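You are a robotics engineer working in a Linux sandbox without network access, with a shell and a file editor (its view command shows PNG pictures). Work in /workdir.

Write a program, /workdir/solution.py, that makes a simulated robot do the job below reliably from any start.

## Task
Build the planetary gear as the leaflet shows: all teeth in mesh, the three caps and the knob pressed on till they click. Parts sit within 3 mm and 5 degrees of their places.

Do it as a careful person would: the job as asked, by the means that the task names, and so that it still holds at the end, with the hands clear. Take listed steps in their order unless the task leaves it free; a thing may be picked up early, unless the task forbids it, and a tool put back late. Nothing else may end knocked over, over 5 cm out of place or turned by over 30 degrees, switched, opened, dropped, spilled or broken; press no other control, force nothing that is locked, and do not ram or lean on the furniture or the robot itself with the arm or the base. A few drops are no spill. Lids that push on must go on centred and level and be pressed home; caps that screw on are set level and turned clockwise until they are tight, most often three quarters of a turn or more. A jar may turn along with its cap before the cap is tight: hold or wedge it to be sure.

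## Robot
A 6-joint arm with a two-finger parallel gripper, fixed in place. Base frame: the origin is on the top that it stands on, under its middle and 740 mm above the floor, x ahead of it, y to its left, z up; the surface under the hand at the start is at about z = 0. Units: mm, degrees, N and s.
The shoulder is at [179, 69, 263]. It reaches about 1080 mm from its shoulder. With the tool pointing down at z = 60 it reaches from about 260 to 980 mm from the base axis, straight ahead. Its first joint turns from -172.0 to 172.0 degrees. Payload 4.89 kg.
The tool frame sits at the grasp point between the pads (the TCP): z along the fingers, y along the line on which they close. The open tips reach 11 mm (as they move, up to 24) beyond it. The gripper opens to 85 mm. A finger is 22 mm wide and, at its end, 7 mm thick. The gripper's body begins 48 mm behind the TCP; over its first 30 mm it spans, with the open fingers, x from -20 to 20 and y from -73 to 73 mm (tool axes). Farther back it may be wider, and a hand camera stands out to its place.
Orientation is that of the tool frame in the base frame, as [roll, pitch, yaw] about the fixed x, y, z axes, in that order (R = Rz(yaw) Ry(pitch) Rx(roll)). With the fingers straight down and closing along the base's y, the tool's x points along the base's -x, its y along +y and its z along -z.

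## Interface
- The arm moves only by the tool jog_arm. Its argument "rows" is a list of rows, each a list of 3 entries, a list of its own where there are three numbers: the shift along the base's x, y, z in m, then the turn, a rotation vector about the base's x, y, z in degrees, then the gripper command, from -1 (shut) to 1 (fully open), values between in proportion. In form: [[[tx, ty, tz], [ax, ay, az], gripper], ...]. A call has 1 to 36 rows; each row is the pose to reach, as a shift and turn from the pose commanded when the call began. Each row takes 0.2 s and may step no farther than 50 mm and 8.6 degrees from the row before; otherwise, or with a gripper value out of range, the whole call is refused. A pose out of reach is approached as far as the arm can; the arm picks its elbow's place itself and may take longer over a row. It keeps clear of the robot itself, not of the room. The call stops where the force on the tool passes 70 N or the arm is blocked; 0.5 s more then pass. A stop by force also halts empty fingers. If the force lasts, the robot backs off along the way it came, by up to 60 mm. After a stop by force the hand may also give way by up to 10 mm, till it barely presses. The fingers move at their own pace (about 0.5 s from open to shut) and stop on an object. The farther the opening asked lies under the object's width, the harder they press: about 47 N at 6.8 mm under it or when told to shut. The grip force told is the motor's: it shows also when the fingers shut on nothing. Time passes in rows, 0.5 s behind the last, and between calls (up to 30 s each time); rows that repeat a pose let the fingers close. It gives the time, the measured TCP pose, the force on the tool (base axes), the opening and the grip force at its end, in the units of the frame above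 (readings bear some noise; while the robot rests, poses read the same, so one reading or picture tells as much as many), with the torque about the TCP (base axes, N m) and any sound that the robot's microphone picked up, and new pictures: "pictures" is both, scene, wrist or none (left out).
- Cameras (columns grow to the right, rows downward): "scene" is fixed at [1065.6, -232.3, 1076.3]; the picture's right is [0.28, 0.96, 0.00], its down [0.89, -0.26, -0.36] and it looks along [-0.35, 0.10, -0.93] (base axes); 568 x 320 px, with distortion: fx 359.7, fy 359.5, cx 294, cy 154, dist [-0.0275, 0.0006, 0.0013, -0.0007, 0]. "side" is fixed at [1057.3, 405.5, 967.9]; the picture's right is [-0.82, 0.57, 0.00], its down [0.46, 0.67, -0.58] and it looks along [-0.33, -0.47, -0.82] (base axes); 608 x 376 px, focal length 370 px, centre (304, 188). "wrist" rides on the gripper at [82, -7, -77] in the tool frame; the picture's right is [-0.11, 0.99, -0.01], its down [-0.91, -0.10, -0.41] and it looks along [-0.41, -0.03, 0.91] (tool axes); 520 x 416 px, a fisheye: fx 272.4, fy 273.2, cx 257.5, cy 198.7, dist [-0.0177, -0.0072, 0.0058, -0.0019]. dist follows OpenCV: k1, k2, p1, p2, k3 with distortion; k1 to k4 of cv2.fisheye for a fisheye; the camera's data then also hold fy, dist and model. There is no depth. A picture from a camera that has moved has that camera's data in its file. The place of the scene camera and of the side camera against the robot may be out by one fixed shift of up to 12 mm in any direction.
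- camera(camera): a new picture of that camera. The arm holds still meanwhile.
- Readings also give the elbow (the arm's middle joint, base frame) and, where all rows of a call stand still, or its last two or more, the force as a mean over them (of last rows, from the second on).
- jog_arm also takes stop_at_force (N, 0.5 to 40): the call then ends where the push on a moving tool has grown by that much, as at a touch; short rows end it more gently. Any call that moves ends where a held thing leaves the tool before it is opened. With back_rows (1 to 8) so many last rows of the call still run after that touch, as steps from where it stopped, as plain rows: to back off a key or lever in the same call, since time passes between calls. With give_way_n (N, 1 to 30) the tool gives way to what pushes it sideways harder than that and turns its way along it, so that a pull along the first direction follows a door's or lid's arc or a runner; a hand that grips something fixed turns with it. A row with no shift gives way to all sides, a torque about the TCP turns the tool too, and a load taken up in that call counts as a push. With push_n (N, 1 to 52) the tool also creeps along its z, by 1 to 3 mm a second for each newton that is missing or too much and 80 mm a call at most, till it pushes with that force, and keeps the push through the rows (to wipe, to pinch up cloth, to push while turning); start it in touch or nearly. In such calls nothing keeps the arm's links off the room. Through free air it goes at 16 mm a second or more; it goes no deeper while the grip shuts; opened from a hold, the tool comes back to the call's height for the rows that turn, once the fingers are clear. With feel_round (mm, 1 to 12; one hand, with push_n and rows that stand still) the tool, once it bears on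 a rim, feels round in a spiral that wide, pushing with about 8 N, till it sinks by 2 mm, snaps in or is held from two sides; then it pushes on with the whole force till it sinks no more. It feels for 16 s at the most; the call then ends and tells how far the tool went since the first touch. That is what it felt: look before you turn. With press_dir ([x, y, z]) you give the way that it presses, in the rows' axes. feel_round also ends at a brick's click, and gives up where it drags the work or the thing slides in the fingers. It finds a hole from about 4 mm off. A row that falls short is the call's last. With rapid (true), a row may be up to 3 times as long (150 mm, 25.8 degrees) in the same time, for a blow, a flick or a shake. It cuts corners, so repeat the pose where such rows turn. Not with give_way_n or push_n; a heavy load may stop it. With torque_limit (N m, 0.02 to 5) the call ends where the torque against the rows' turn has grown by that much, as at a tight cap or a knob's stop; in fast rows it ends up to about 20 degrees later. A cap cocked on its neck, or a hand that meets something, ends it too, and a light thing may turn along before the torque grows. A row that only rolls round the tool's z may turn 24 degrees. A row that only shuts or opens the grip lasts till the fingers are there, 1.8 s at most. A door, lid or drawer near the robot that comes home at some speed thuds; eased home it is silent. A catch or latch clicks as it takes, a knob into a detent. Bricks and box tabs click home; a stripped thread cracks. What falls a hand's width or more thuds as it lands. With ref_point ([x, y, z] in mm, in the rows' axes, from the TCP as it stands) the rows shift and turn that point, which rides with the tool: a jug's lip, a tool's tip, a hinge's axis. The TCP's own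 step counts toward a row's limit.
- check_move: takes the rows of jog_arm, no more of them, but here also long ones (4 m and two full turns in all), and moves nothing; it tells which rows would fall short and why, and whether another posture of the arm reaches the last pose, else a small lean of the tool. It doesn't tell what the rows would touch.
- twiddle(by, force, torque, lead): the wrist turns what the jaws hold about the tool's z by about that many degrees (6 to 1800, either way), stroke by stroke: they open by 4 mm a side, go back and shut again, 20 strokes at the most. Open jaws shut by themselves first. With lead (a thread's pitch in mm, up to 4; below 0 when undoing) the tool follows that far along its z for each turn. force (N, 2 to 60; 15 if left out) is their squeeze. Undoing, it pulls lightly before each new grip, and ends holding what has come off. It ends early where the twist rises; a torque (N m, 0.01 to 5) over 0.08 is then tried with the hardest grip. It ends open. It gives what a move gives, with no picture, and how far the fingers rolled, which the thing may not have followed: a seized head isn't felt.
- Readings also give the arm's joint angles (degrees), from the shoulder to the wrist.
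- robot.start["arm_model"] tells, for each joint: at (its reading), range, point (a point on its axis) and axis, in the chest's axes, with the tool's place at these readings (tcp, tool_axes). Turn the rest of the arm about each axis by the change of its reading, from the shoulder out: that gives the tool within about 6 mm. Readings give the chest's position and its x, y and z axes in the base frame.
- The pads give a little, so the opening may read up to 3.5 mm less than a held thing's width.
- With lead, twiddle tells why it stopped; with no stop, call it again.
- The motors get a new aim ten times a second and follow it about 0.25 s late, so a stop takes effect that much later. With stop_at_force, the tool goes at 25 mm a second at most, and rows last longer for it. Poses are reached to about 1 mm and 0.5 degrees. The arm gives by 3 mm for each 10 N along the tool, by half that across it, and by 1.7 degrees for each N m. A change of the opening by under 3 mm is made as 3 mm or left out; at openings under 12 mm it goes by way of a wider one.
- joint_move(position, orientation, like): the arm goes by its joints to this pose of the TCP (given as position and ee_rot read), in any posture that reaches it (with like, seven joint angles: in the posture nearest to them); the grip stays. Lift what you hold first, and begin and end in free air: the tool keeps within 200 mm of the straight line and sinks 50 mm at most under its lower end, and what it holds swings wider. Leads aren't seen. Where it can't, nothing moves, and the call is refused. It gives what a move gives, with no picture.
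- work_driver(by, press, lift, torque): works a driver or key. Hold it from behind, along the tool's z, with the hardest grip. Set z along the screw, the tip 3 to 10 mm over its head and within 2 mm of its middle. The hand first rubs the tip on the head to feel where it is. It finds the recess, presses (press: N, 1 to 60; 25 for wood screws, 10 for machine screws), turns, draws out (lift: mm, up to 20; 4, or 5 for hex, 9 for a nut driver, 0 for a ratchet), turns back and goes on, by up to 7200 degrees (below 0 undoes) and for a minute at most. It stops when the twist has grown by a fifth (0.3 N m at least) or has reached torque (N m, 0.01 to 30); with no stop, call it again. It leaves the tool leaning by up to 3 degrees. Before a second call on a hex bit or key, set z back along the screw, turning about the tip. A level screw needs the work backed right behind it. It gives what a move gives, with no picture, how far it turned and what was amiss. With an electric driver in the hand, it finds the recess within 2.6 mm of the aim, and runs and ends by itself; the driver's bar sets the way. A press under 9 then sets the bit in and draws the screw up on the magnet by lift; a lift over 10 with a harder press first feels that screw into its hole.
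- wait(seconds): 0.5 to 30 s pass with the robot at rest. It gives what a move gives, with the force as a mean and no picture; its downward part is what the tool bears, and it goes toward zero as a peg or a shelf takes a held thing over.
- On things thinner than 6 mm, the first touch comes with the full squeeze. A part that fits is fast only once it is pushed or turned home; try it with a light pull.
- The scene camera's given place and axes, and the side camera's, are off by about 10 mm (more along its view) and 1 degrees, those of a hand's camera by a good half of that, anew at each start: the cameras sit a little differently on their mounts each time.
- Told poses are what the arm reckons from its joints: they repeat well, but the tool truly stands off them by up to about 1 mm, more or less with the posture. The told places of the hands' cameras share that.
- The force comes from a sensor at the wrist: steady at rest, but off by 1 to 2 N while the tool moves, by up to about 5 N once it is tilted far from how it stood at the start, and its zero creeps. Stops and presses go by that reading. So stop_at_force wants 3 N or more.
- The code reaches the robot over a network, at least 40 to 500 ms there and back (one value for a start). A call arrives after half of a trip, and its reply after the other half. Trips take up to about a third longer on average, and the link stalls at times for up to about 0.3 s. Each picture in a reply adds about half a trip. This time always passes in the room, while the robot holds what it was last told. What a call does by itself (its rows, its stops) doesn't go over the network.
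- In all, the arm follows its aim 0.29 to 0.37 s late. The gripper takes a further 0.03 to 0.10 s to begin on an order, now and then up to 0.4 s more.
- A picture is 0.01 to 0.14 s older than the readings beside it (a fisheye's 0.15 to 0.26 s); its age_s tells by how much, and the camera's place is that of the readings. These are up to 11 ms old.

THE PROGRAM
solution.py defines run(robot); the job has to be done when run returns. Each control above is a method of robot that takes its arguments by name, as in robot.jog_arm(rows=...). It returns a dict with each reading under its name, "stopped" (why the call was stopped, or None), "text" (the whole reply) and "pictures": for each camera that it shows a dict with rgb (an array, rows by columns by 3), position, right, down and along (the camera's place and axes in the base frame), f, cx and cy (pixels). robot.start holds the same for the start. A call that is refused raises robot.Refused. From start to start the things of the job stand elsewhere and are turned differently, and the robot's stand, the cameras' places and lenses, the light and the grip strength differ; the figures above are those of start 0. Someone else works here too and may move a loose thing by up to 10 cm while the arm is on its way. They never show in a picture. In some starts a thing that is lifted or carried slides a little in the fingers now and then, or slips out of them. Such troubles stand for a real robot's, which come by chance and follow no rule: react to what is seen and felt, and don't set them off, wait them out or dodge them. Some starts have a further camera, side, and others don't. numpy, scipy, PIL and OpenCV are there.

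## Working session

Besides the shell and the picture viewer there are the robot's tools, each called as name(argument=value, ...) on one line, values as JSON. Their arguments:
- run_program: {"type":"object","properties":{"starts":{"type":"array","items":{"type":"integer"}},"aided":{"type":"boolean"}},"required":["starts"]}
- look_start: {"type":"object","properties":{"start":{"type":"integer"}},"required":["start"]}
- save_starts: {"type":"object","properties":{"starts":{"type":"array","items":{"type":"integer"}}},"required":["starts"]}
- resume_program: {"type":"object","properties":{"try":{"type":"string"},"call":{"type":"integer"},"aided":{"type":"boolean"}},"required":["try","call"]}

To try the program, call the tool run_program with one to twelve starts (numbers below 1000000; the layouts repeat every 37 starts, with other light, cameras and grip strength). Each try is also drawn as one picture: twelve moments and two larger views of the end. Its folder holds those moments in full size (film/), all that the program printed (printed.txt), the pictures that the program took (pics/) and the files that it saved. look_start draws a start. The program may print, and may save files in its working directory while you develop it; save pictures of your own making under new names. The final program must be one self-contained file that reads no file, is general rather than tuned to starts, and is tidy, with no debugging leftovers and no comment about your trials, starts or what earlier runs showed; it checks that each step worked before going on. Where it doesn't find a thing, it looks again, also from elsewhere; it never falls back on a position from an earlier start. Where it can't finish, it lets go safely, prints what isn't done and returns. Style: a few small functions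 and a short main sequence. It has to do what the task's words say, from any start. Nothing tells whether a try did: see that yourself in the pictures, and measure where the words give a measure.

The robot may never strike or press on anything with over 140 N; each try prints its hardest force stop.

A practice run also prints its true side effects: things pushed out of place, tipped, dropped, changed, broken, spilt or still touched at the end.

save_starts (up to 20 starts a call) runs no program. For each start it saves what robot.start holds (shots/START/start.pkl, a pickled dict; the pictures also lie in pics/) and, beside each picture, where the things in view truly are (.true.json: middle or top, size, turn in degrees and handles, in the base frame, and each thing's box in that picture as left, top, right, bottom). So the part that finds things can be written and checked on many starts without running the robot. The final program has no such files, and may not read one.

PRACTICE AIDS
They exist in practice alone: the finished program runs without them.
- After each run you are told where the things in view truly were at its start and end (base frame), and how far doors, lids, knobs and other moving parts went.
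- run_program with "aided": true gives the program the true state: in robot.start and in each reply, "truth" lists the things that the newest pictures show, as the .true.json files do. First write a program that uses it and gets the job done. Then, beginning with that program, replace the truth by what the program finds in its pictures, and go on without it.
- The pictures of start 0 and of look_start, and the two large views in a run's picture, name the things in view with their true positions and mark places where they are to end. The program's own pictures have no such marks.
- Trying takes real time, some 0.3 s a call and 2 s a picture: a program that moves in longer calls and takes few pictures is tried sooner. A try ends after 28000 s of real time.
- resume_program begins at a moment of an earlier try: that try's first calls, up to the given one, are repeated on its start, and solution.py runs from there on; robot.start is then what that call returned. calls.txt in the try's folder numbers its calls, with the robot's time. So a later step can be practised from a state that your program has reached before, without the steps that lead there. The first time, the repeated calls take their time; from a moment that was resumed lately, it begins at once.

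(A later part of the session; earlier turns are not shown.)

```bash
cd /workdir && cat src/f_spot.py src/h_bench.py
```

```text
# Hue and its spread for the coloured parts.
HUES = {"ring": (217, 30), "planet": (47, 14), "knob": (26, 13), "sun": (0, 18)}
# From above, a part fills the band between the first two radii and leaves the other one free.
FOOTPRINTS = {"ring": (66, 76, 84, 96), "planet": (8, 19, 33, 42), "knob": (0, 19, 30, 40),
              "sun": (0, 14, 30, 40), "carrier": (9, 15, 40, 60), "cap": (0, 6, 17, 24)}
Sighting = namedtuple("Sighting", "kind pose match")
LIKELY = 1.05   # the match from which a sighting is taken for a real part


def likeness(rgb, shown, cell):
    """For each kind of part, how much each pixel looks like it against the grey bench."""
    grey = rgb[shown & (rgb.min(2) > 0.68 * rgb.max(2))]
    bench = np.percentile(grey, 65, axis=0) if len(grey) else np.full(3, 160)
    hue, saturation, light = cv2.split(cv2.cvtColor(np.float32((rgb + 6) / (bench + 6)), cv2.COLOR_RGB2HSV))
    vivid = np.clip((saturation - 0.17) / 0.15, 0, 1) * np.clip(light * 10 - 2, 0, 1)
    ambient = cv2.medianBlur(np.uint8(np.clip(light * 150, 1, 255)), int(77 / cell) | 1) / 150
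    maps = {kind: vivid * np.exp(-(wrapped(hue - mean) / spread) ** 2) for kind, (mean, spread) in HUES.items()}
    maps["knob"] = np.maximum(maps["knob"], maps["planet"] * (rgb[..., 0] > 250))   # glare turns orange into yellow
    maps["cap"] = (1 - vivid) * np.clip((0.85 - light / ambient) / 0.2, 0, 1)
    maps["carrier"] = (1 - vivid) * np.clip((light / np.maximum(ambient, 0.85) - 1.01) / 0.05, 0, 1)
    return maps


def band_mean(image, shown, inner, outer):
    distance = norm(grid(0, np.ceil(outer), 1), axis=-1)
    band = np.float32((distance >= inner) & (distance <= outer))
    total, count = (cv2.filter2D(np.float32(layer), -1, band) for layer in (image * shown, shown))
    return total / np.maximum(count, 0.8 * band.sum())


def blots(view, bench_z, scale):
    """Kind, place and strength of each patch that has a part's colour and about its size."""
    cell = 2.5
    ground = grid(view.pose[:2, 3], min(1.5 * view.pose[2, 3], 500), cell)
    rgb, shown = view.colours(at_height(ground, bench_z + 12))
    for kind, image in likeness(rgb, shown, cell).items():
        radii = np.array(FOOTPRINTS[kind]) * scale / cell
        score = band_mean(image, shown, *radii[:2]) - 1.2 * band_mean(image, shown, *radii[2:])
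        score = cv2.GaussianBlur(score, (0, 0), 1)
        for at in peaks(score - 0.4, int(radii[2]) * 2 + 1):
            yield kind, ground[at], score[at]


def dark_changes(old, new, shown):
    """How much each dark grey pixel of the new picture differs from all that was near it in the old one."""
    before, after, near = np.log(old.max(2) + 20), np.log(new.max(2) + 20), np.ones((5, 5))
    after -= np.median((after - before)[shown])
    dark = (after < np.percentile(after[shown], 30) + 0.35) & (np.ptp(new, axis=2) < 35)
    return dark * np.clip(np.maximum(cv2.erode(before, near) - after, after - cv2.dilate(before, near)), 0, 0.3)


def fit_upright(view, shape, pose, radius):
    """Finds a part that stands near the pose; gives its pose and how well the edges agree."""
    pixel = norm(view.pose[:3, 3] - pose[:3, 3]) / view.lens["f"]
    pose = search([view], shape, turns_of(shape, pose, 2 * pixel), radius, 1.5 * pixel)
    pose = refine([view], shape, pose, (5, 5, 0, 0, 0, 5))
    return pose, view.agreement(shape, pose)


def silhouette_cost(view, kind, shape, foot):
    """A cost of poses near the foot that is the lower, the better the shape covers just the part's colour."""
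    cell = shape.radius ** 0.5 / 3
    rgb, shown = view.colours(at_height(grid(foot[:2], 70 * cell, cell), foot[2]))
    gain = np.float32((0.4 - likeness(rgb, shown, cell)[kind]) * shown * cell ** 2 / shape.radius ** 2)
    circle = at_height(polar(0.87 if kind in TEETH else 1, np.arange(0, 360, 30)), 0)
    lumps = np.array([apply(turn, np.vstack([end + radius * circle for end in ends]))
                      for turn, *ends, radius in shape.lumps])
    eye = view.pose[:3, 3] - foot

    def cost(pose):
        rays, cover = apply(pose, lumps) - foot - eye, np.zeros(gain.shape, np.uint8)
        for lump in 70 + (eye[:2] - rays[..., :2] * eye[2] / np.minimum(rays[..., 2:], -9)) / cell:
            cv2.fillConvexPoly(cover, cv2.convexHull(np.int32(lump * 16)), 1, shift=4)
        return gain[cover > 0].sum()
    return cost


def outlined_poses(views, kind, shape, foot):
    """Poses above the foot, any way up, in which the shape covers the part's colour; the best first."""
    costs, middle = [silhouette_cost(view, kind, shape, foot) for view in views], frame((0, 0, -shape.height / 2))

    def settled(start):
        least, step = descend(lambda trial: sum(cost(nudged(start, trial) @ middle) for cost in costs),
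                              np.zeros(6), (10, 10, 15, 20, 20, 20))
        return least, nudged(start, step) @ middle
    poses = by_cost(settled(frame(foot + (0, 0, 20), (0, 0, way)) @ frame(turn=(0, tilt, 0)))
                    for way, tilt in product(range(0, 360, 30), (5, 50, 90, 130, 175)))
    return [pose for k, pose in enumerate(poses) if all(tilt_of(inv(pose) @ other) > 6 for other in poses[:k])]


def level_poses(views, shape, rough):
    """The best upright pose and the best upside-down one near a rough pose."""
    middle = apply(rough, (0, 0, shape.height / 2))
    ways_up = [turns_of(shape, frame(middle, (flip, 0, 0)) @ frame((0, 0, -shape.height / 2)))[:8] for flip in (0, 180)]
    return [search(views, shape, [raised(pose, z) for pose in poses for z in range(-15, 10, 3)], 9)
            for poses in ways_up]


def rolled_poses(views, shape, point, floors):
    """Poses of a small round part that stands or lies on one of the floors, in line with the point; the best first."""
    eye, upright = views[0].pose[:3, 3], frame((0, 0, -shape.height / 2))
    middles = eye + np.outer(floors + shape.radius - eye[2], point - eye) / (point - eye)[2]
    rests = [upright], [spin(way) @ frame(turn=(0, 90, 0)) @ upright for way in range(0, 180, 18)]
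    poses = (search(views, shape, [frame(middle + (x, y, 0)) @ way for way in ways], 6, 1.2)
             for middle, x, y, ways in product(middles, (-5, 5), (-5, 5), rests))
    return by_cost((-agreement(views, shape, pose), pose) for pose in poses)


def sharpened(views, shape, pose):
    """A rough pose moved onto the pictures' edges."""
    pose = search(views, shape, [raised(turned, z) for turned in turns_of(shape, pose)[:8] for z in (-2, 0, 2)], 3)
    return refine(views, shape, pose, (4, 4, 4, 9, 9, 9), (4, 3, 2, 2))


def likeliest(views, shape, poses, can_rest):
    """Of the poses near these rough ones, the one that explains the most edges the best."""
    def evidence(pose):
        total = sum(view.agreement(shape, pose) * len(view.outline(shape, pose)[0]) ** 0.5 for view in views)
        return total if can_rest(pose) else total / 5

    middle = frame((0, 0, shape.height / 2))
    jolts = [np.zeros(6), *np.diag((0, 0, 5, 12, 12, 0))[2:5], *np.diag((0, 0, -5, -12, -12, 0))[2:5]]
    for _ in range(3):
        best = max((sharpened(views, shape, pose) for pose in poses), key=evidence)
        poses = [nudged(best @ middle, jolt) @ inv(middle) for jolt in jolts]
    return best


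# ---------------------------------------------------------------- what is where on the bench

# The edge agreement from which a part counts as recognised in a close view.
SURE = {"ring": 0.25, "planet": 0.25, "sun": 0.23, "carrier": 0.4, "cap": 0.5, "knob": 0.33}


class Bench:
    """The plate, the kit's shapes, the parts that lie about and those that are fitted."""

    def __init__(self, arm):
        self.arm, self.loose, self.fitted, self.level = arm, [], {}, -5
        self.mishaps = set()   # the kinds of which a part may have fallen
        self.missed_at = np.zeros(3)   # where a part last failed to show
        self.without_caps, self.cap_places = None, []   # a view of the gears, and where caps came or went since

    def survey(self):
        """Finds and measures the plate and the leaflet, and notes the parts that lie about."""
        self.arm.rise(360 - self.arm.pose[2, 3])
        for views in self.plate_sightings():
            with suppress(Trouble):
                leaflet, close = self.find_leaflet(views)
                self.fence_leaflet(leaflet, margin=18)
                self.measure_plate(views[-1])
                break
        else:
            raise Trouble("the base plate and its leaflet are not in sight")
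        self.fence_plate()
        close.remount(self.arm.mount_error)
        self.fence_leaflet(match_leaflet(close, [leaflet], self.level)[1], margin=5)
        self.note(views[-1])
        for side in (-330, 330):
            self.scan(self.beside_plate(0, side))

    def plate_sightings(self):
        """Takes each thing that looks like the plate for it in turn, and gives the views that led there."""
        arm = self.arm
        for way in (0, -60, 60, -30):
            views = arm.room_views() + [arm.view()]
            for guess in plate_guesses(views):
                with suppress(Trouble):
                    view = arm.look_at((*guess, 0), 360, -10)
                    match, self.plate, self.scale = match_plate(view, guess)
                    log("plate guess", guess, match, ps(self.plate)) #D
                    if match > 0.35:
                        yield views + [view]
            with suppress(Trouble):
                arm.look_at((*polar(600, way), 0), 420, -10)

    def find_leaflet(self, views):
        """The leaflet and a close view of it; looks where the far views hint at it, then all round the plate."""
        guesses = leaflet_guesses(self.plate, 9, range(110, 330, 20), range(-150, 151, 25))
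        hints = by_cost(match_leaflet(view, guesses, self.level) for view in views)
        for *foot, way, _ in hints + leaflet_guesses(self.plate, 45, [190], [0]):
            with suppress(Trouble):
                close = self.arm.look_at((*(foot + polar(65, way)), self.level + 110), 290, -10, way)
                mismatch, leaflet = match_leaflet(close, guesses, self.level)
                log("leaflet hint", np.array([*foot, way]), round(mismatch, 2), leaflet) #D
                if mismatch < -0.6:
                    return leaflet, close
        raise Trouble("the leaflet is not in sight")

    def fence_leaflet(self, leaflet, margin):
        x, y, way, width = leaflet
        self.leaflet = frame((x, y, self.level), (0, 0, way))
        log("leaflet", ps(self.leaflet), width, len(SHOTS) - 1) #D
        half, depth = width / 2 + 2 + margin, LEAFLET_DEPTH * width
        self.arm.room.fixtures.update(
            face=block(self.leaflet @ frame(turn=(0, -LEAFLET_SLOPE, 0)), (0, -half, -3 * margin),
                       (LEAFLET_LENGTH * width + margin, half, margin)),
            back=block(self.leaflet, (0.3 * width, -half, 0), (depth + margin, half, 0.5 * width)),
            rail=block(self.leaflet, (depth - 10, -2000, -50), (2000, 2000, 90)))

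    def measure_plate(self, first):
        """Views the plate from several sides, which also shows how the camera sits on the hand."""
        arm, facing = self.arm, yaw_of(first.tool) + 180
        arm.room.fixtures["bench"] = floor(85)
        views = [first] + [arm.look_at(self.plate[:3, 3], 150, 20, facing + turn, slant)
                           for turn, slant in ((0, 0), (0, 20), (90, -20), (180, 20), (180, -10))]
        for _ in range(2):
            self.plate, self.scale, mount_error = calibrate(views, self.plate, self.scale)
        self.shapes = kit_shapes(self.scale)
        self.plate = max(alike(self.shapes["plate"], self.plate),
                         key=lambda pose: agreement(views, self.shapes["axles"], pose))
        log("plate", ps(self.plate), self.scale, step_between(frame(), mount_error), np.array([v.agreement(self.shapes["plate"], self.plate) for v in views]), agreement(views, self.shapes["axles"], self.plate)) #D
        if agreement(views, self.shapes["axles"], self.plate) < 0.2:
            raise Trouble("the base plate's axles do not show")
        arm.mount_error, self.level = mount_error, self.plate[2, 3] - 11.5 * self.scale

    def fence_plate(self):
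        body, lugs = np.multiply([(95, 95, 0), (117, 11.5, -5.5)], self.scale)
        fixtures = self.arm.room.fixtures
        fixtures.update(bench=floor(self.level - 0.5), pin=post(self.plate, 4, 27 * self.scale),
                        plate=block(self.plate, (*-body[:2], -20), body),
                        lugs=block(self.plate, (*-lugs[:2], -20), lugs))
        fixtures.update({angle: post(self.place(angle, 0), 5, 47.5 * self.scale) for angle in AXLE_ANGLES})

    def place(self, axle, height):
        """The pose at a height on one of the axles, or on the middle pin."""
        spot = (0, 0) if axle is None else polar(AXLE_RADIUS, axle)
        return self.plate @ frame(at_height(spot, height) * self.scale)

    def beside_plate(self, back, side):
        """The spot so far from the plate towards the leaflet and along it."""
        return self.plate[:2, 3] + self.leaflet[:2, :2] @ (back, side)

    def scan(self, spot):
        with suppress(Trouble):
            self.note(self.arm.look_at((*spot, self.level), 300, -10))

    def in_sight(self, view, spot):
        """Whether the view shows this spot of the bench and what is round it."""
        point, eye = at_height(spot, self.level + 12), view.pose[:3, 3]
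        screens = [self.arm.room.fixtures[name] for name in ("stand", "column", "face", "back", "rail")]
        return (norm(spot - self.plate[:2, 3]) < 680 and norm(spot - eye[:2]) < 1.15 * eye[2]
                and view.colours(point + at_height(disc(22), 0)[None])[1].all()
                and distances(screens, at_height(np.linspace(point, eye, 40), 0)).min() > 0)

    def is_built_in(self, kind, spot):
        """Whether a blot is explained by the dark plate, its white lugs or a part that is fitted."""
        x, y = np.abs(apply(inv(self.plate), (*spot, 0))[:2]) / self.scale
        return (kind == "cap" and max(x, y) < 97
                or kind == "carrier" and kind not in self.mishaps and np.hypot(x, y - 106) < 16
                or any(step.kind == kind and norm(pose[:2, 3] - spot) < 20 for step, pose in self.fitted.items()))

    def note(self, view):
        """Brings the list of loose parts up to date with what the view shows."""
        fresh = []
        for kind, spot, strength in blots(view, self.level, self.scale):
            if not self.is_built_in(kind, spot) and self.in_sight(view, spot):
                pose, match = fit_upright(view, self.shapes[kind], frame((*spot, self.level)), 14)
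                pose = pose if match > 0.6 * SURE[kind] else frame((*spot, self.level))
                fresh.append(Sighting(kind, pose, strength + min(match / SURE[kind], 1) / 2))
        unseen = [part for part in self.loose if not self.in_sight(view, part.pose[:2, 3])]
        self.loose = []
        for part in sorted(fresh, key=lambda part: 0.2 * (part.kind == "cap") - part.match) + unseen:
            if all(norm(part.pose[:2, 3] - other.pose[:2, 3]) > max(14, 0.5 * self.shapes[other.kind].radius + 8)
                   for other in self.loose):
                self.loose.append(part)
        self.fence_loose()
        log("  loose", view.n, " ".join(f"{p.kind}({p.pose[0,3]:.0f},{p.pose[1,3]:.0f}){p.match:.1f}" for p in self.loose if p.match > 0.9)) #D

    def posts(self, kind, pose):
        """The part as obstacles."""
        return [block(pose @ turn, *sizes) for turn, *sizes in self.shapes[kind].lumps]

    def fence_loose(self, without=None):
        self.loose = [part for part in self.loose if part is not without]
        self.arm.room.loose = [each for part in self.loose if part.match > LIKELY
                               for each in self.posts(part.kind, part.pose)]

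    def record(self, step, pose, view):
        self.fitted[step] = pose
        self.arm.room.fixtures.update({(step, k): each for k, each in enumerate(self.posts(step.kind, pose))})
        self.cap_places.append(pose)
        if step.kind == "carrier":
            self.without_caps, self.cap_places = view, []

    def can_rest(self, kind, pose):
        """Whether a part in this pose would touch something without being sunk in anything."""
        rims, fixtures = self.shapes[kind].some_rims, list(self.arm.room.fixtures.values())
        outer, inner = (distances(fixtures, moved_balls(pose, at_height(points, 0))).min()
                        for points in (rims, rims + 4.5 * unit(rims.mean(0) - rims)))
        return outer < 5 and inner > -2

    def examine(self, part):
        """Looks closely at a sighting; gives the part's pose and the views that show it.

        Glare can leave nothing of a grey part but its outline.
        """
        kind, shape = part.kind, self.shapes[part.kind]
        self.fence_loose(without=part)
        view = self.arm.look_at(part.pose[:3, 3], *((125, 40) if kind == "ring" else (105, 70)))
        self.note(view)
        aways = [(norm(seen.pose[:2, 3] - part.pose[:2, 3]), seen) for seen in self.loose if seen.kind == kind]
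        seen = next(iter(by_cost(pair for pair in aways if pair[0] < 35)), None)
        pose, views = seen.pose if seen else fit_upright(view, shape, part.pose, 14)[0], [view]
        match = view.agreement(shape, pose)
        log("  examine", view.n, ps(pose), round(view.agreement(shape, pose), 2), "" if seen else "NO BLOT") #D
        if not seen and (kind in HUES or match < SURE[kind]):
            raise Trouble(f"there is no {kind} here")
        if kind in self.mishaps or match < SURE[kind] + 0.1 * (kind == "cap"):
            pose, views = self.look_round(kind, apply(pose, (0, 0, 12)), view, 0.5 * SURE[kind])
        self.fence_loose(without=seen)
        self.cap_places.append(pose)
        return self.right_way_up(kind, pose, view), views

    def look_round(self, kind, point, first, least):
        """Finds a part that the first view shows at the point, any way up, by views from all sides."""
        shape, facing, can_rest = self.shapes[kind], yaw_of(self.arm.pose) + 180, partial(self.can_rest, kind)
        views = [first] + [self.arm.look_at(point, 80 + shape.radius, 10, facing + turn, -10) for turn in (0, 120, 240)]
        if kind == "cap":
            poses = rolled_poses(views, shape, point, self.level + np.multiply((0, 11.5, 25, 48), self.scale))
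        else:
            poses = outlined_poses(views, kind, shape, at_height(point[:2], self.level))
        poses = sorted(poses, key=can_rest, reverse=True)[:10]
        pose = likeliest(views, shape, poses + level_poses(views, shape, poses[0]), can_rest)
        log("  any way", views[-1].n, ps(pose), round(agreement(views, shape, pose), 2), truth(self.arm, kind, pose)); REC.append(("any", kind, [v.n for v in views], (point[:2], point[2]), pose, list(self.arm.room.fixtures.values()))) #D
        if agreement(views, shape, pose) < least or not can_rest(pose):
            raise Trouble(f"there is no {kind} here")
        return pose, views

    def right_way_up(self, kind, pose, above):
        """Settles which end is the top where the outline cannot tell; a cap has a hole under it."""
        flipped = pose @ frame((0, 0, self.shapes[kind].height), (180, 0, 0))
        if kind in ("ring", "carrier", "cap") and tilt_of(pose) > 90:
            pose, flipped = flipped, pose
        if kind != "cap":
            return pose
        ends = [(above, flipped)]
        if tilt_of(pose) < 12:
            pose = frame((*(pose + flipped)[:2, 3] / 2, pose[2, 3]))
        elif tilt_of(pose) > 45:
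            ends = [(self.arm.look_at(end[:3, 3], 60, 0, bearing(end[:, 2]), -32), end) for end in (flipped, pose)]
        plain = [view.light(end, 1) / view.light(end, 5.5) for view, end in ends] + [0.7]
        log("  ends", [v.n for v, _ in ends], np.array(plain)); REC.append(("ends", [(v.n, e) for v, e in ends])) #D
        return pose if plain[0] > plain[1] else flipped

    def cap_among_gears(self):
        """Finds a cap on the plate, which is about as dark, by what has changed there."""
        view = self.arm.view_from(self.without_caps.tool)
        eye, ground = view.pose[:3, 3], apply(self.plate, at_height(grid(0, 95 * self.scale, 1), 12))
        (old, was_shown), (new, shown) = self.without_caps.colours(ground), view.colours(ground)
        for pose, up in product(self.cap_places, (2, 8, 14)):
            shown &= norm(np.cross(unit(ground - eye), apply(pose, (0, 0, up)) - eye), axis=-1) > 10
        change = band_mean(dark_changes(old, new, shown), shown & was_shown, 0, 8)
        spot = ground.reshape(-1, 3)[change.argmax()]
        log("  change", self.without_caps.n, view.n, spot, change.max(), truth(self.arm, "cap", frame(spot))) #D
        if change.max() < 0.06:
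            raise Trouble("nothing has fallen on the plate")
        pose, views = self.look_round("cap", spot, view, 0.16)
        return self.right_way_up("cap", pose, self.arm.look_at(pose[:3, 3], 105, 70)), views

    def find(self, kind):
        """The pose of a loose part of this kind and close views of it; searches the bench if need be."""
        if kind == "cap" and kind in self.mishaps and len(self.arm.misses) < 3:
            with suppress(Trouble):
                return self.cap_among_gears()
        places = [(0, 0), (0, -330), (0, 330), *product((-130, 90), (-450, -170, 170, 450))]
        empty = []
        while places:
            least = LIKELY - 0.08 * max(9 - len(places), 0)
            parts = by_cost((norm(part.pose[:2, 3] - self.plate[:2, 3]) - 2000 * min(part.match, 1.1), part)
                            for part in self.loose if part.kind == kind and part.match > least
                            and all(norm(part.pose[:2, 3] - spot) > 20 for spot in empty))
            if parts and len(empty) < 15:
                empty.append(parts[0].pose[:2, 3])
                with suppress(Trouble):
                    return self.examine(parts[0])
            else:
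                self.scan(self.beside_plate(*places.pop(0)))
        raise Trouble(f"no {kind} is in sight")
```

```bash
cd /workdir && cat src/i_work.py
```

```text
# ---------------------------------------------------------------- taking and fitting a part

# A step's part sits at a height on an axle or in the middle, and goes on from so far above.
Step = namedtuple("Step", "kind axle height entry")
STEPS = [Step("ring", None, 0, 48), *(Step("planet", axle, 0, 48) for axle in AXLE_ANGLES),
         Step("sun", None, 0, 27), Step("carrier", None, 27, 41),
         *(Step("cap", axle, 37, 11) for axle in AXLE_ANGLES), Step("knob", None, 58, 11)]

PRESSED = ("cap", "knob")

# How wide a part is where it is taken, how far out and up that is, and the hand's ways round.
Grip = namedtuple("Grip", "width out up ways")
GRIPS = {"ring": Grip(18, 68.8, 11.5, (90, -90)), "planet": Grip(20, 0, 21.5, (0,)),
         "sun": Grip(14, 0, 35, (0, 15)), "carrier": Grip(18, 33, 7.5, (0, 180)),
         "cap": Grip(16, 0, 8.5, (0,)), "knob": Grip(45.5, 0, 15, (0,))}
LEANS = range(-56, 57, 8)
SPARE = 6   # how much wider than a part the fingers open


def is_toppled(kind, pose):
    return tilt_of(pose) > 30 and not GRIPS[kind].out


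def pinches(width, asides, heights):
    """Ways to close the fingers along y on something at the origin: leaning, a little aside or higher."""
    for lean, aside, higher in product(LEANS, asides, heights):
        sine = np.sin(np.radians(lean))
        tips = frame((aside - 9 * sine, 0, higher + 11 * abs(sine) - 6), (0, lean, 0)) @ DOWN
        yield Option(4 * abs(aside) + 12 * higher, tips @ frame((0, 0, -tip_reach(width))), width + SPARE)


def usual_grasps(bench, step, pose):
    """Grasps at the part's best place; those that suit its seat as well are the cheapest."""
    shape, (*sizes, ways) = bench.shapes[step.kind], GRIPS[step.kind]
    width, out, up = np.multiply(sizes, bench.scale)
    seats = alike(shape, bench.place(step.axle, step.height))
    for way, (cost, pinch, gap) in product(ways, pinches(width, (0, -6, 6), (0, 4.5))):
        grasp = frame((out, 0, up), (0, 0, way)) @ pinch
        at_seat = [bench.arm.room.awkwardness(seat @ grasp, hand_balls(gap)) for seat in seats[::len(seats) // 20 + 1]]
        cost += min(250, *at_seat) + tilt_of(grasp @ DOWN) / 2 + 8 * (way == 180)
        yield from (Option(cost, start @ grasp, gap) for start in alike(shape, pose))


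def closing_lines(shape):
    """Lines on which a round part can be gripped: cost, width, frame, and the places that the pads meet."""
    end = min(shape.lumps[0][3], shape.lumps[-1][3])
    for turn in (90, -90):
        yield 360, shape.height, frame((0, 0, shape.height / 2), (turn, 0, 0)), at_height(disc(end), 0)
    for (_, low, high, radius), turn in product(shape.lumps, range(0, 360, 15)):
        for middle in np.linspace(low, high, int(high[2] - low[2]) // 9 + 2)[1:-1]:
            yield 300, 2 * radius, frame(middle, (0, 0, turn)), np.linspace(low, high, 9)


def other_grasps(shape, pose):
    """Grasps that get a good bite on a fallen part; those from its top's side are the cheapest."""
    pose = pose @ spin(bearing(pose[2]))
    for base, width, line, touched in closing_lines(shape):
        across, middle = (pose @ line)[:3, 1], (pose @ line)[:3, 3]
        slope = np.degrees(np.arcsin(np.clip(across[2], -1, 1)))
        level = frame(middle, (0, 0, bearing(across) - 90)) @ frame(turn=(slope, 0, 0))
        for cost, pinch, gap in pinches(width, range(-8, 9, 4), (0, 3, 6)) if abs(slope) < 40 else ():
            held = inv(level @ pinch) @ pose
            x, _, z = apply(held, touched).T
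            if np.minimum(11 - abs(x), tip_reach(width) - z).max() > 3:
                yield Option(base + cost + abs(slope) + 1.5 * tilt_of(DOWN @ held), level @ pinch, gap)


def touch(arm, point, moves=()):
    """Sets the shut fingertips down on a point, turned so that these moves can follow."""
    tools = [frame(point + (0, 0, tip_reach(0) + 1), (0, 0, yaw)) @ DOWN for yaw in range(0, 360, 15)]
    options = [Option(sum(arm.room.awkwardness(move @ tool, hand_balls(0)) for move in moves), tool, 0)
               for tool in tools]
    tool = arm.easiest(options, 22, "the fingertips cannot get at the part").tool
    arm.grip(0)
    arm.travel(raised(tool, 22))
    arm.line(raised(tool, -4), 2.6, stop_at_force=5)


def draw_clear(bench, pose):
    """Drags a cap by its top to the middle of the gap between two planets, and turns it across that gap."""
    arm, shape = bench.arm, bench.shapes["cap"]
    top = at_height(apply(pose, (0, 0, shape.height / 2))[:2], apply(pose, shape.some_rims)[:, 2].max())
    goal = min((bench.plate @ spin(axle + 60) @ frame((45 * bench.scale, 0, 0)) for axle in AXLE_ANGLES),
               key=lambda gap: norm(gap[:3, 3] - top))
    shift, across = (goal[:3, 3] - top) * (1, 1, 0), np.cross(pose[:3, 2], (0, 0, 1))
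    rolled, twist = across * (shift @ across), wrapped(yaw_of(goal) - bearing(across), 180) * norm(across)
    moves = [goal @ spin(turn) @ inv(goal) @ frame(shift + rolled) for turn in np.linspace(0, twist, 5)]
    touch(arm, top - rolled / 2, moves)
    log("  draw", shift, rolled, round(twist), arm.force, arm.stopped and 1) #D
    arm.push(1.5)
    start = arm.aim
    if arm.line(moves[0] @ start, 3, stop_at_force=12):
        arm.line(moves[-1] @ start)
    log("  drawn", arm.force, arm.stopped and 1) #D
    arm.rise(40)
    arm.misses.clear()


def plan_grasp(bench, step, pose, lift):
    """The tool's pose in the part's frame for the easiest grasp that allows this lift, and the part's width there."""
    arm, kind = bench.arm, step.kind
    options = [] if is_toppled(kind, pose) else list(usual_grasps(bench, step, pose))
    if not options or kind in bench.mishaps and not GRIPS[kind].out:
        options += other_grasps(bench.shapes[kind], pose)
    among_gears = kind == "cap" and norm(pose[:2, 3] - bench.plate[:2, 3]) < 63 * bench.scale
    try:
        best = arm.easiest([] if among_gears and arm.misses else options, lift + 5, f"the {kind} was hemmed in")
    except Trouble:
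        if among_gears:
            draw_clear(bench, pose)
        raise
    return inv(pose) @ best.tool, best.gap - SPARE


def last_look(bench, kind, pose, views):
    """The part's exact pose, seen from just above it; one that doesn't show there is looked for once more."""
    shape, close = bench.shapes[kind], bench.arm.view()
    pose = refine([*views, close], shape, pose, (5, 5, 0.3, 0, 0, 5 * (not is_toppled(kind, pose))))
    log("  part", kind, views[0].n, close.n, ps(pose), round(agreement(views, shape, pose), 2), round(close.agreement(shape, pose), 2), truth(bench.arm, kind, pose)); REC.append(("table", kind, views[0].n, close.n, pose)) #D
    match = close.agreement(shape, refine([close], shape, pose, (2, 2, 0, 0, 0, 0), (5, 3, 2)))
    log("  still", round(match, 2)) #D
    if match < 0.4 * min(agreement(views, shape, pose), 0.5) and norm(pose[:3, 3] - bench.missed_at) > 5:
        bench.missed_at = pose[:3, 3]
        raise Trouble(f"the {kind} seems to have moved")
    return pose


def take(bench, step):
    """Picks up the step's part."""
    arm, kind, shape = bench.arm, step.kind, bench.shapes[step.kind]
    pose, views = bench.find(kind)
    arm.room.loose += bench.posts(kind, pose)
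    lift = 25 if norm(pose[:2, 3] - bench.plate[:2, 3]) > 50 + shape.radius else 60
    grasp, width = plan_grasp(bench, step, pose, lift)
    arm.opening = min(width + 24, OPEN)
    lowest = moved_balls(pose @ grasp, hand_balls(width))[:, 2].min()
    with arm.trying(pose @ grasp):
        arm.travel(raised(pose @ grasp, apply(pose, shape.some_rims)[:, 2].max() - lowest + 16))
    pose = last_look(bench, kind, pose, views)
    bench.fence_loose()
    with arm.trying(pose @ grasp):
        close_on(arm, pose @ grasp, width)
    arm.held = inv(arm.pose) @ pose
    arm.held[1, 3] = inv(grasp)[1, 3]
    arm.load = moved_balls(arm.held, at_height(shape.some_rims, 2))
    arm.rise(lift)
    if is_toppled(kind, pose):
        raise Trouble(f"the {kind} has to be stood upright first")
    check_hold(bench, kind, arm.view())


def close_on(arm, tool, width):
    """Goes down to a grasp and closes the fingers."""
    arm.opening = width + SPARE
    arm.line(raised(tool, arm.aim[2, 3] - tool[2, 3]))
    if not arm.line(tool, 5, stop_at_force=8):
        if arm.pose[2, 3] > tool[2, 3] + 4:
            raise Trouble("the fingers met something beside the part")
        arm.push(-1.5)
    arm.grip(width - 9)
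    log("  gripped", arm.gap, round(width, 1), arm.reply["grip_force"]) #D
    if not -3.5 < arm.gap - width < 2.5:
        arm.grip(width + SPARE)
        raise Trouble("the fingers did not get hold of the part")


def check_hold(bench, kind, view):
    """Sees how the part sits in the fingers now; a round one finds its seat by feel."""
    arm, shape, pose = bench.arm, bench.shapes[kind], bench.arm.pose @ bench.arm.held
    if not arm.holding():
        raise Trouble("the part slipped out of the fingers")
    if kind in PRESSED:
        return
    droop = 3 * bool(GRIPS[kind].out)
    poses = [pose] if droop else turns_of(shape, pose @ spin(-shape.period / 2), 0.8)
    pose = search([view], shape, [raised(pose, -slide) for pose in poses for slide in (0, 3, 6, 9)], 4, 0.5)
    pose = refine([view], shape, pose, (3, 3, 3, droop, droop, 3), (6, 4, 3, 2, 2))
    log("  hold", view.n, step_between(arm.held, inv(arm.pose) @ pose), round(view.agreement(shape, pose), 2), arm.gap, arm.reply["grip_force"], truth(arm, kind, pose)); REC.append(("held", kind, view.n, arm.held, inv(arm.pose) @ pose)) #D
    if view.agreement(shape, pose) < 0.6 * SURE[kind]:
        raise Trouble(f"the {kind} has shifted in the fingers")
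    arm.held = inv(arm.pose) @ pose


def meshing_seat(bench, step, view):
    """The step's seat, turned so that its teeth fall between those of the gears already there."""
    seat = bench.place(step.axle, step.height)
    mate = {"planet": "ring", "sun": "planet"}.get(step.kind)
    phases = []
    for other, pose in bench.fitted.items():
        if other.kind == mate:
            pose, match = fit_upright(view, bench.shapes[mate], pose, 1)
            line = yaw_of(seat) + (other.axle if step.axle is None else step.axle)
            rolled = yaw_of(pose) - line if mate == "ring" else line + 180 - yaw_of(pose)
            phases.append(polar(match ** 2, (line - yaw_of(seat)) * TEETH[step.kind] + 180 + rolled * TEETH[mate]))
            log("  mate", ps(pose), round(match, 2), round(bearing(phases[-1]))) #D
    return seat @ spin(bearing(sum(phases)) / TEETH[step.kind]) if phases else seat


def carry(bench, step):
    """Brings the part over its seat, turned to fit; gives the seat."""
    arm, shape = bench.arm, bench.shapes[step.kind]
    hover = step.entry * bench.scale + 8
    options = [Option(0, raised(seat @ inv(arm.held), 1.5), arm.gap + 6)
               for seat in alike(shape, bench.place(step.axle, step.height))]
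    tool = arm.easiest(options, hover, f"the {step.kind} has to be taken another way for its seat").tool
    arm.travel(raised(tool, hover - 1.5))
    view = arm.view()
    check_hold(bench, step.kind, view)
    seat = min(alike(shape, meshing_seat(bench, step, view)),
               key=lambda pose: norm(step_between(arm.pose @ arm.held, pose)[3:]))
    log("  plate seen", step_between(bench.plate, refine([view], bench.shapes["plate"], bench.plate, (2, 2, 2, 0, 0, 0)))[:3], to_posture(arm.pose)) #D
    arm.settle(raised(seat @ inv(arm.held), hover - 5))
    return seat


def twist_into_mesh(arm, period):
    """Turns the held gear to and fro by half a tooth, pressing lightly, until it sinks."""
    start = raised(arm.pose @ arm.held, -2)
    for turn in period / 2 * np.sin(np.linspace(0, 2 * np.pi, 17)[1:]):
        arm.follow([start @ spin(turn) @ inv(arm.held)])
        if (arm.pose @ arm.held)[2, 3] < start[2, 3] + 0.8:
            break


def lower(bench, step, seat):
    """Lets the part down on its seat, feeling for the way in where it catches."""
    arm = bench.arm

    def left():
        return (arm.pose @ arm.held)[2, 3] - seat[2, 3]

    def is_down():
        log("  down", step_between(seat, arm.pose @ arm.held), arm.force, arm.gap, arm.clicked, (arm.stopped or "")[:60]) #D
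        return arm.clicked or left() < (6 if step.kind in PRESSED else 2.5)

    arm.line(raised(seat @ inv(arm.held), -3), 2.6, stop_at_force=5)
    for attempt in range(4):
        if attempt == 2 and not is_down():
            check_hold(bench, step.kind, arm.view())
        if is_down():
            return
        if step.kind in ("planet", "sun") and left() < 16 and attempt % 2 == 0:
            twist_into_mesh(arm, bench.shapes[step.kind].period)
        else:
            arm.follow([arm.aim] * 2, push_n=12, feel_round=4, press_dir=[0, 0, -1])
            log("  felt", {k: v for k, v in arm.reply.items() if k not in STD}, arm.stopped, arm.force, step_between(seat, arm.pose @ arm.held)) #D
            arm.relax()
        arm.line(raised(arm.aim, -left() - 3), 2.6, stop_at_force=5)
    if not is_down():
        raise Trouble(f"the {step.kind} does not go down on its seat")


def let_go(arm, height):
    arm.relax()
    arm.grip(arm.gap + 8)
    arm.load = arm.load[:0]
    arm.rise(height)


def press_home(bench, step):
    """Presses on the part with the shut fingertips, harder and harder, until it clicks."""
    arm = bench.arm
    touch(arm, apply(bench.place(step.axle, step.height), (0, 0, bench.shapes[step.kind].height)))
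    for _ in range(8):
        log("  press", arm.pose[:3, 3], arm.force, arm.clicked) #D
        if arm.clicked or arm.force[2] > 54:
            break
        arm.push(3)
    arm.relax()
    arm.rise(25)
    if not arm.clicked:
        raise Trouble(f"the {step.kind} did not click")


def seated_pose(bench, step, view):
    """The pose of the step's part if the view shows it in its place; a cap hides the carrier's white."""
    seat, shape = bench.place(step.axle, step.height), bench.shapes[step.kind]
    pose, match = fit_upright(view, shape, seat, 1)
    log("  seated", view.n, step_between(seat, pose)[:3], round(match, 2), truth(bench.arm, step.kind, seat)); REC.append(("seated", step.kind, view.n, seat, pose)) #D
    there = match > 0.65 * SURE[step.kind]
    if step.kind == "cap":
        white = view.light(bench.place(None, step.height) @ frame((*polar(25 * bench.scale, step.axle), 0)), 3)
        there = max(view.light(seat, 5.5), view.light(raised(seat, shape.height), 5)) < 0.68 * white
        log("  darkness", view.light(seat, 5.5) / white, view.light(raised(seat, shape.height), 5) / white) #D
    if not there or norm(step_between(seat, pose)[:3]) > 2.5:
        raise Trouble(f"the {step.kind} is not on its seat")
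    return pose


def resting_grasps(bench):
    """Ways to set the load down on the freest spots beside the plate; the more upright, the cheaper."""
    arm = bench.arm
    spots = np.array([bench.beside_plate(*place) for place in product((-60, 0, 60), range(-330, 331, 30))])
    room = distances([*arm.room.fixtures.values(), *arm.room.loose][1:], at_height(at_height(spots, 0), 0)).min(0)
    size = norm(arm.load[:, :3] - arm.load[:, :3].mean(0), axis=1).max()
    crowding = np.maximum(size + 55 - room, 0) + np.abs(norm(spots, axis=1) - 620) / 15
    for spot, yaw, lean in product(by_cost(zip(crowding, spots))[:6], range(0, 360, 30), LEANS):
        turn = spin(yaw) @ frame(turn=(0, lean, 0)) @ DOWN
        balls, load = moved_balls(turn, arm.hand()), moved_balls(turn, arm.load)
        foot = (*load[:, :2].mean(0), (balls[:, 2] - balls[:, 3]).min())
        cost = 3 * tilt_of(turn @ arm.held) + 35 * max(load[:, 2].min() - foot[2] - 3.5, 0)
        yield Option(cost, frame(at_height(spot, bench.level + 2) - foot) @ turn, arm.gap + 8)


def put_aside(bench):
    """Sets down what the hand still holds, as upright as it can, and lets go."""
    arm = bench.arm
    arm.relax()
    if len(arm.load) and arm.holding():
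        arm.rise(60)
        with suppress(Trouble):
            arm.travel(raised(arm.easiest(resting_grasps(bench), 20, "there is no free spot").tool, 20))
        if arm.holding():
            drop = moved_balls(arm.pose, arm.load)[:, 2].min() - bench.level
            arm.line(raised(arm.aim, -drop - 4), 3, stop_at_force=5)
            log("  aside", arm.stopped, arm.force, tilt_of(arm.pose @ arm.held)) #D
    let_go(arm, 70)


def put_on(bench, step):
    """Takes the step's part and sets it on its seat; where that goes wrong, frees the hand."""
    arm = bench.arm
    try:
        take(bench, step)
        lower(bench, step, carry(bench, step))
        let_go(arm, 50)
    except (Trouble, arm.robot.Refused) as trouble:
        print(f"Going on with the {step.kind}: {trouble}.")
        log("TROUBLE", trouble, arm.reply["t"], arm.reply.get("heard")) #D
        put_aside(bench)
        bench.scan(arm.pose[:2, 3])


def fit(bench, step):
    """Does one step of the leaflet and checks it; begins it anew until it has worked."""
    arm = bench.arm
    arm.clicked, arm.misses = False, []
    for _ in range(16):
        log("STEP", step, arm.reply["t"]) #D
        put_on(bench, step)
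        view = arm.look_at(bench.place(step.axle, step.height)[:3, 3], 100, 30)
        with suppress(Trouble):
            pose = seated_pose(bench, step, view)
            if step.kind in PRESSED and not arm.clicked:
                press_home(bench, step)
            return bench.record(step, pose, view)
        bench.mishaps.add(step.kind)
        bench.note(view)
    raise Trouble(f"the {step.kind} could not be fitted")


def run(robot):
    bench, todo = Bench(Arm(robot)), list(STEPS)
    try:
        bench.survey()
        KEEP["bench"] = bench #D
        while todo:
            fit(bench, todo[0])
            todo.pop(0)
        print("The planetary gear is built.")
    except (Trouble, robot.Refused) as trouble:
        print(f"Stopped: {trouble}. Not fitted: {', '.join(step.kind for step in todo)}.")
    bench.arm.rise(60)
```

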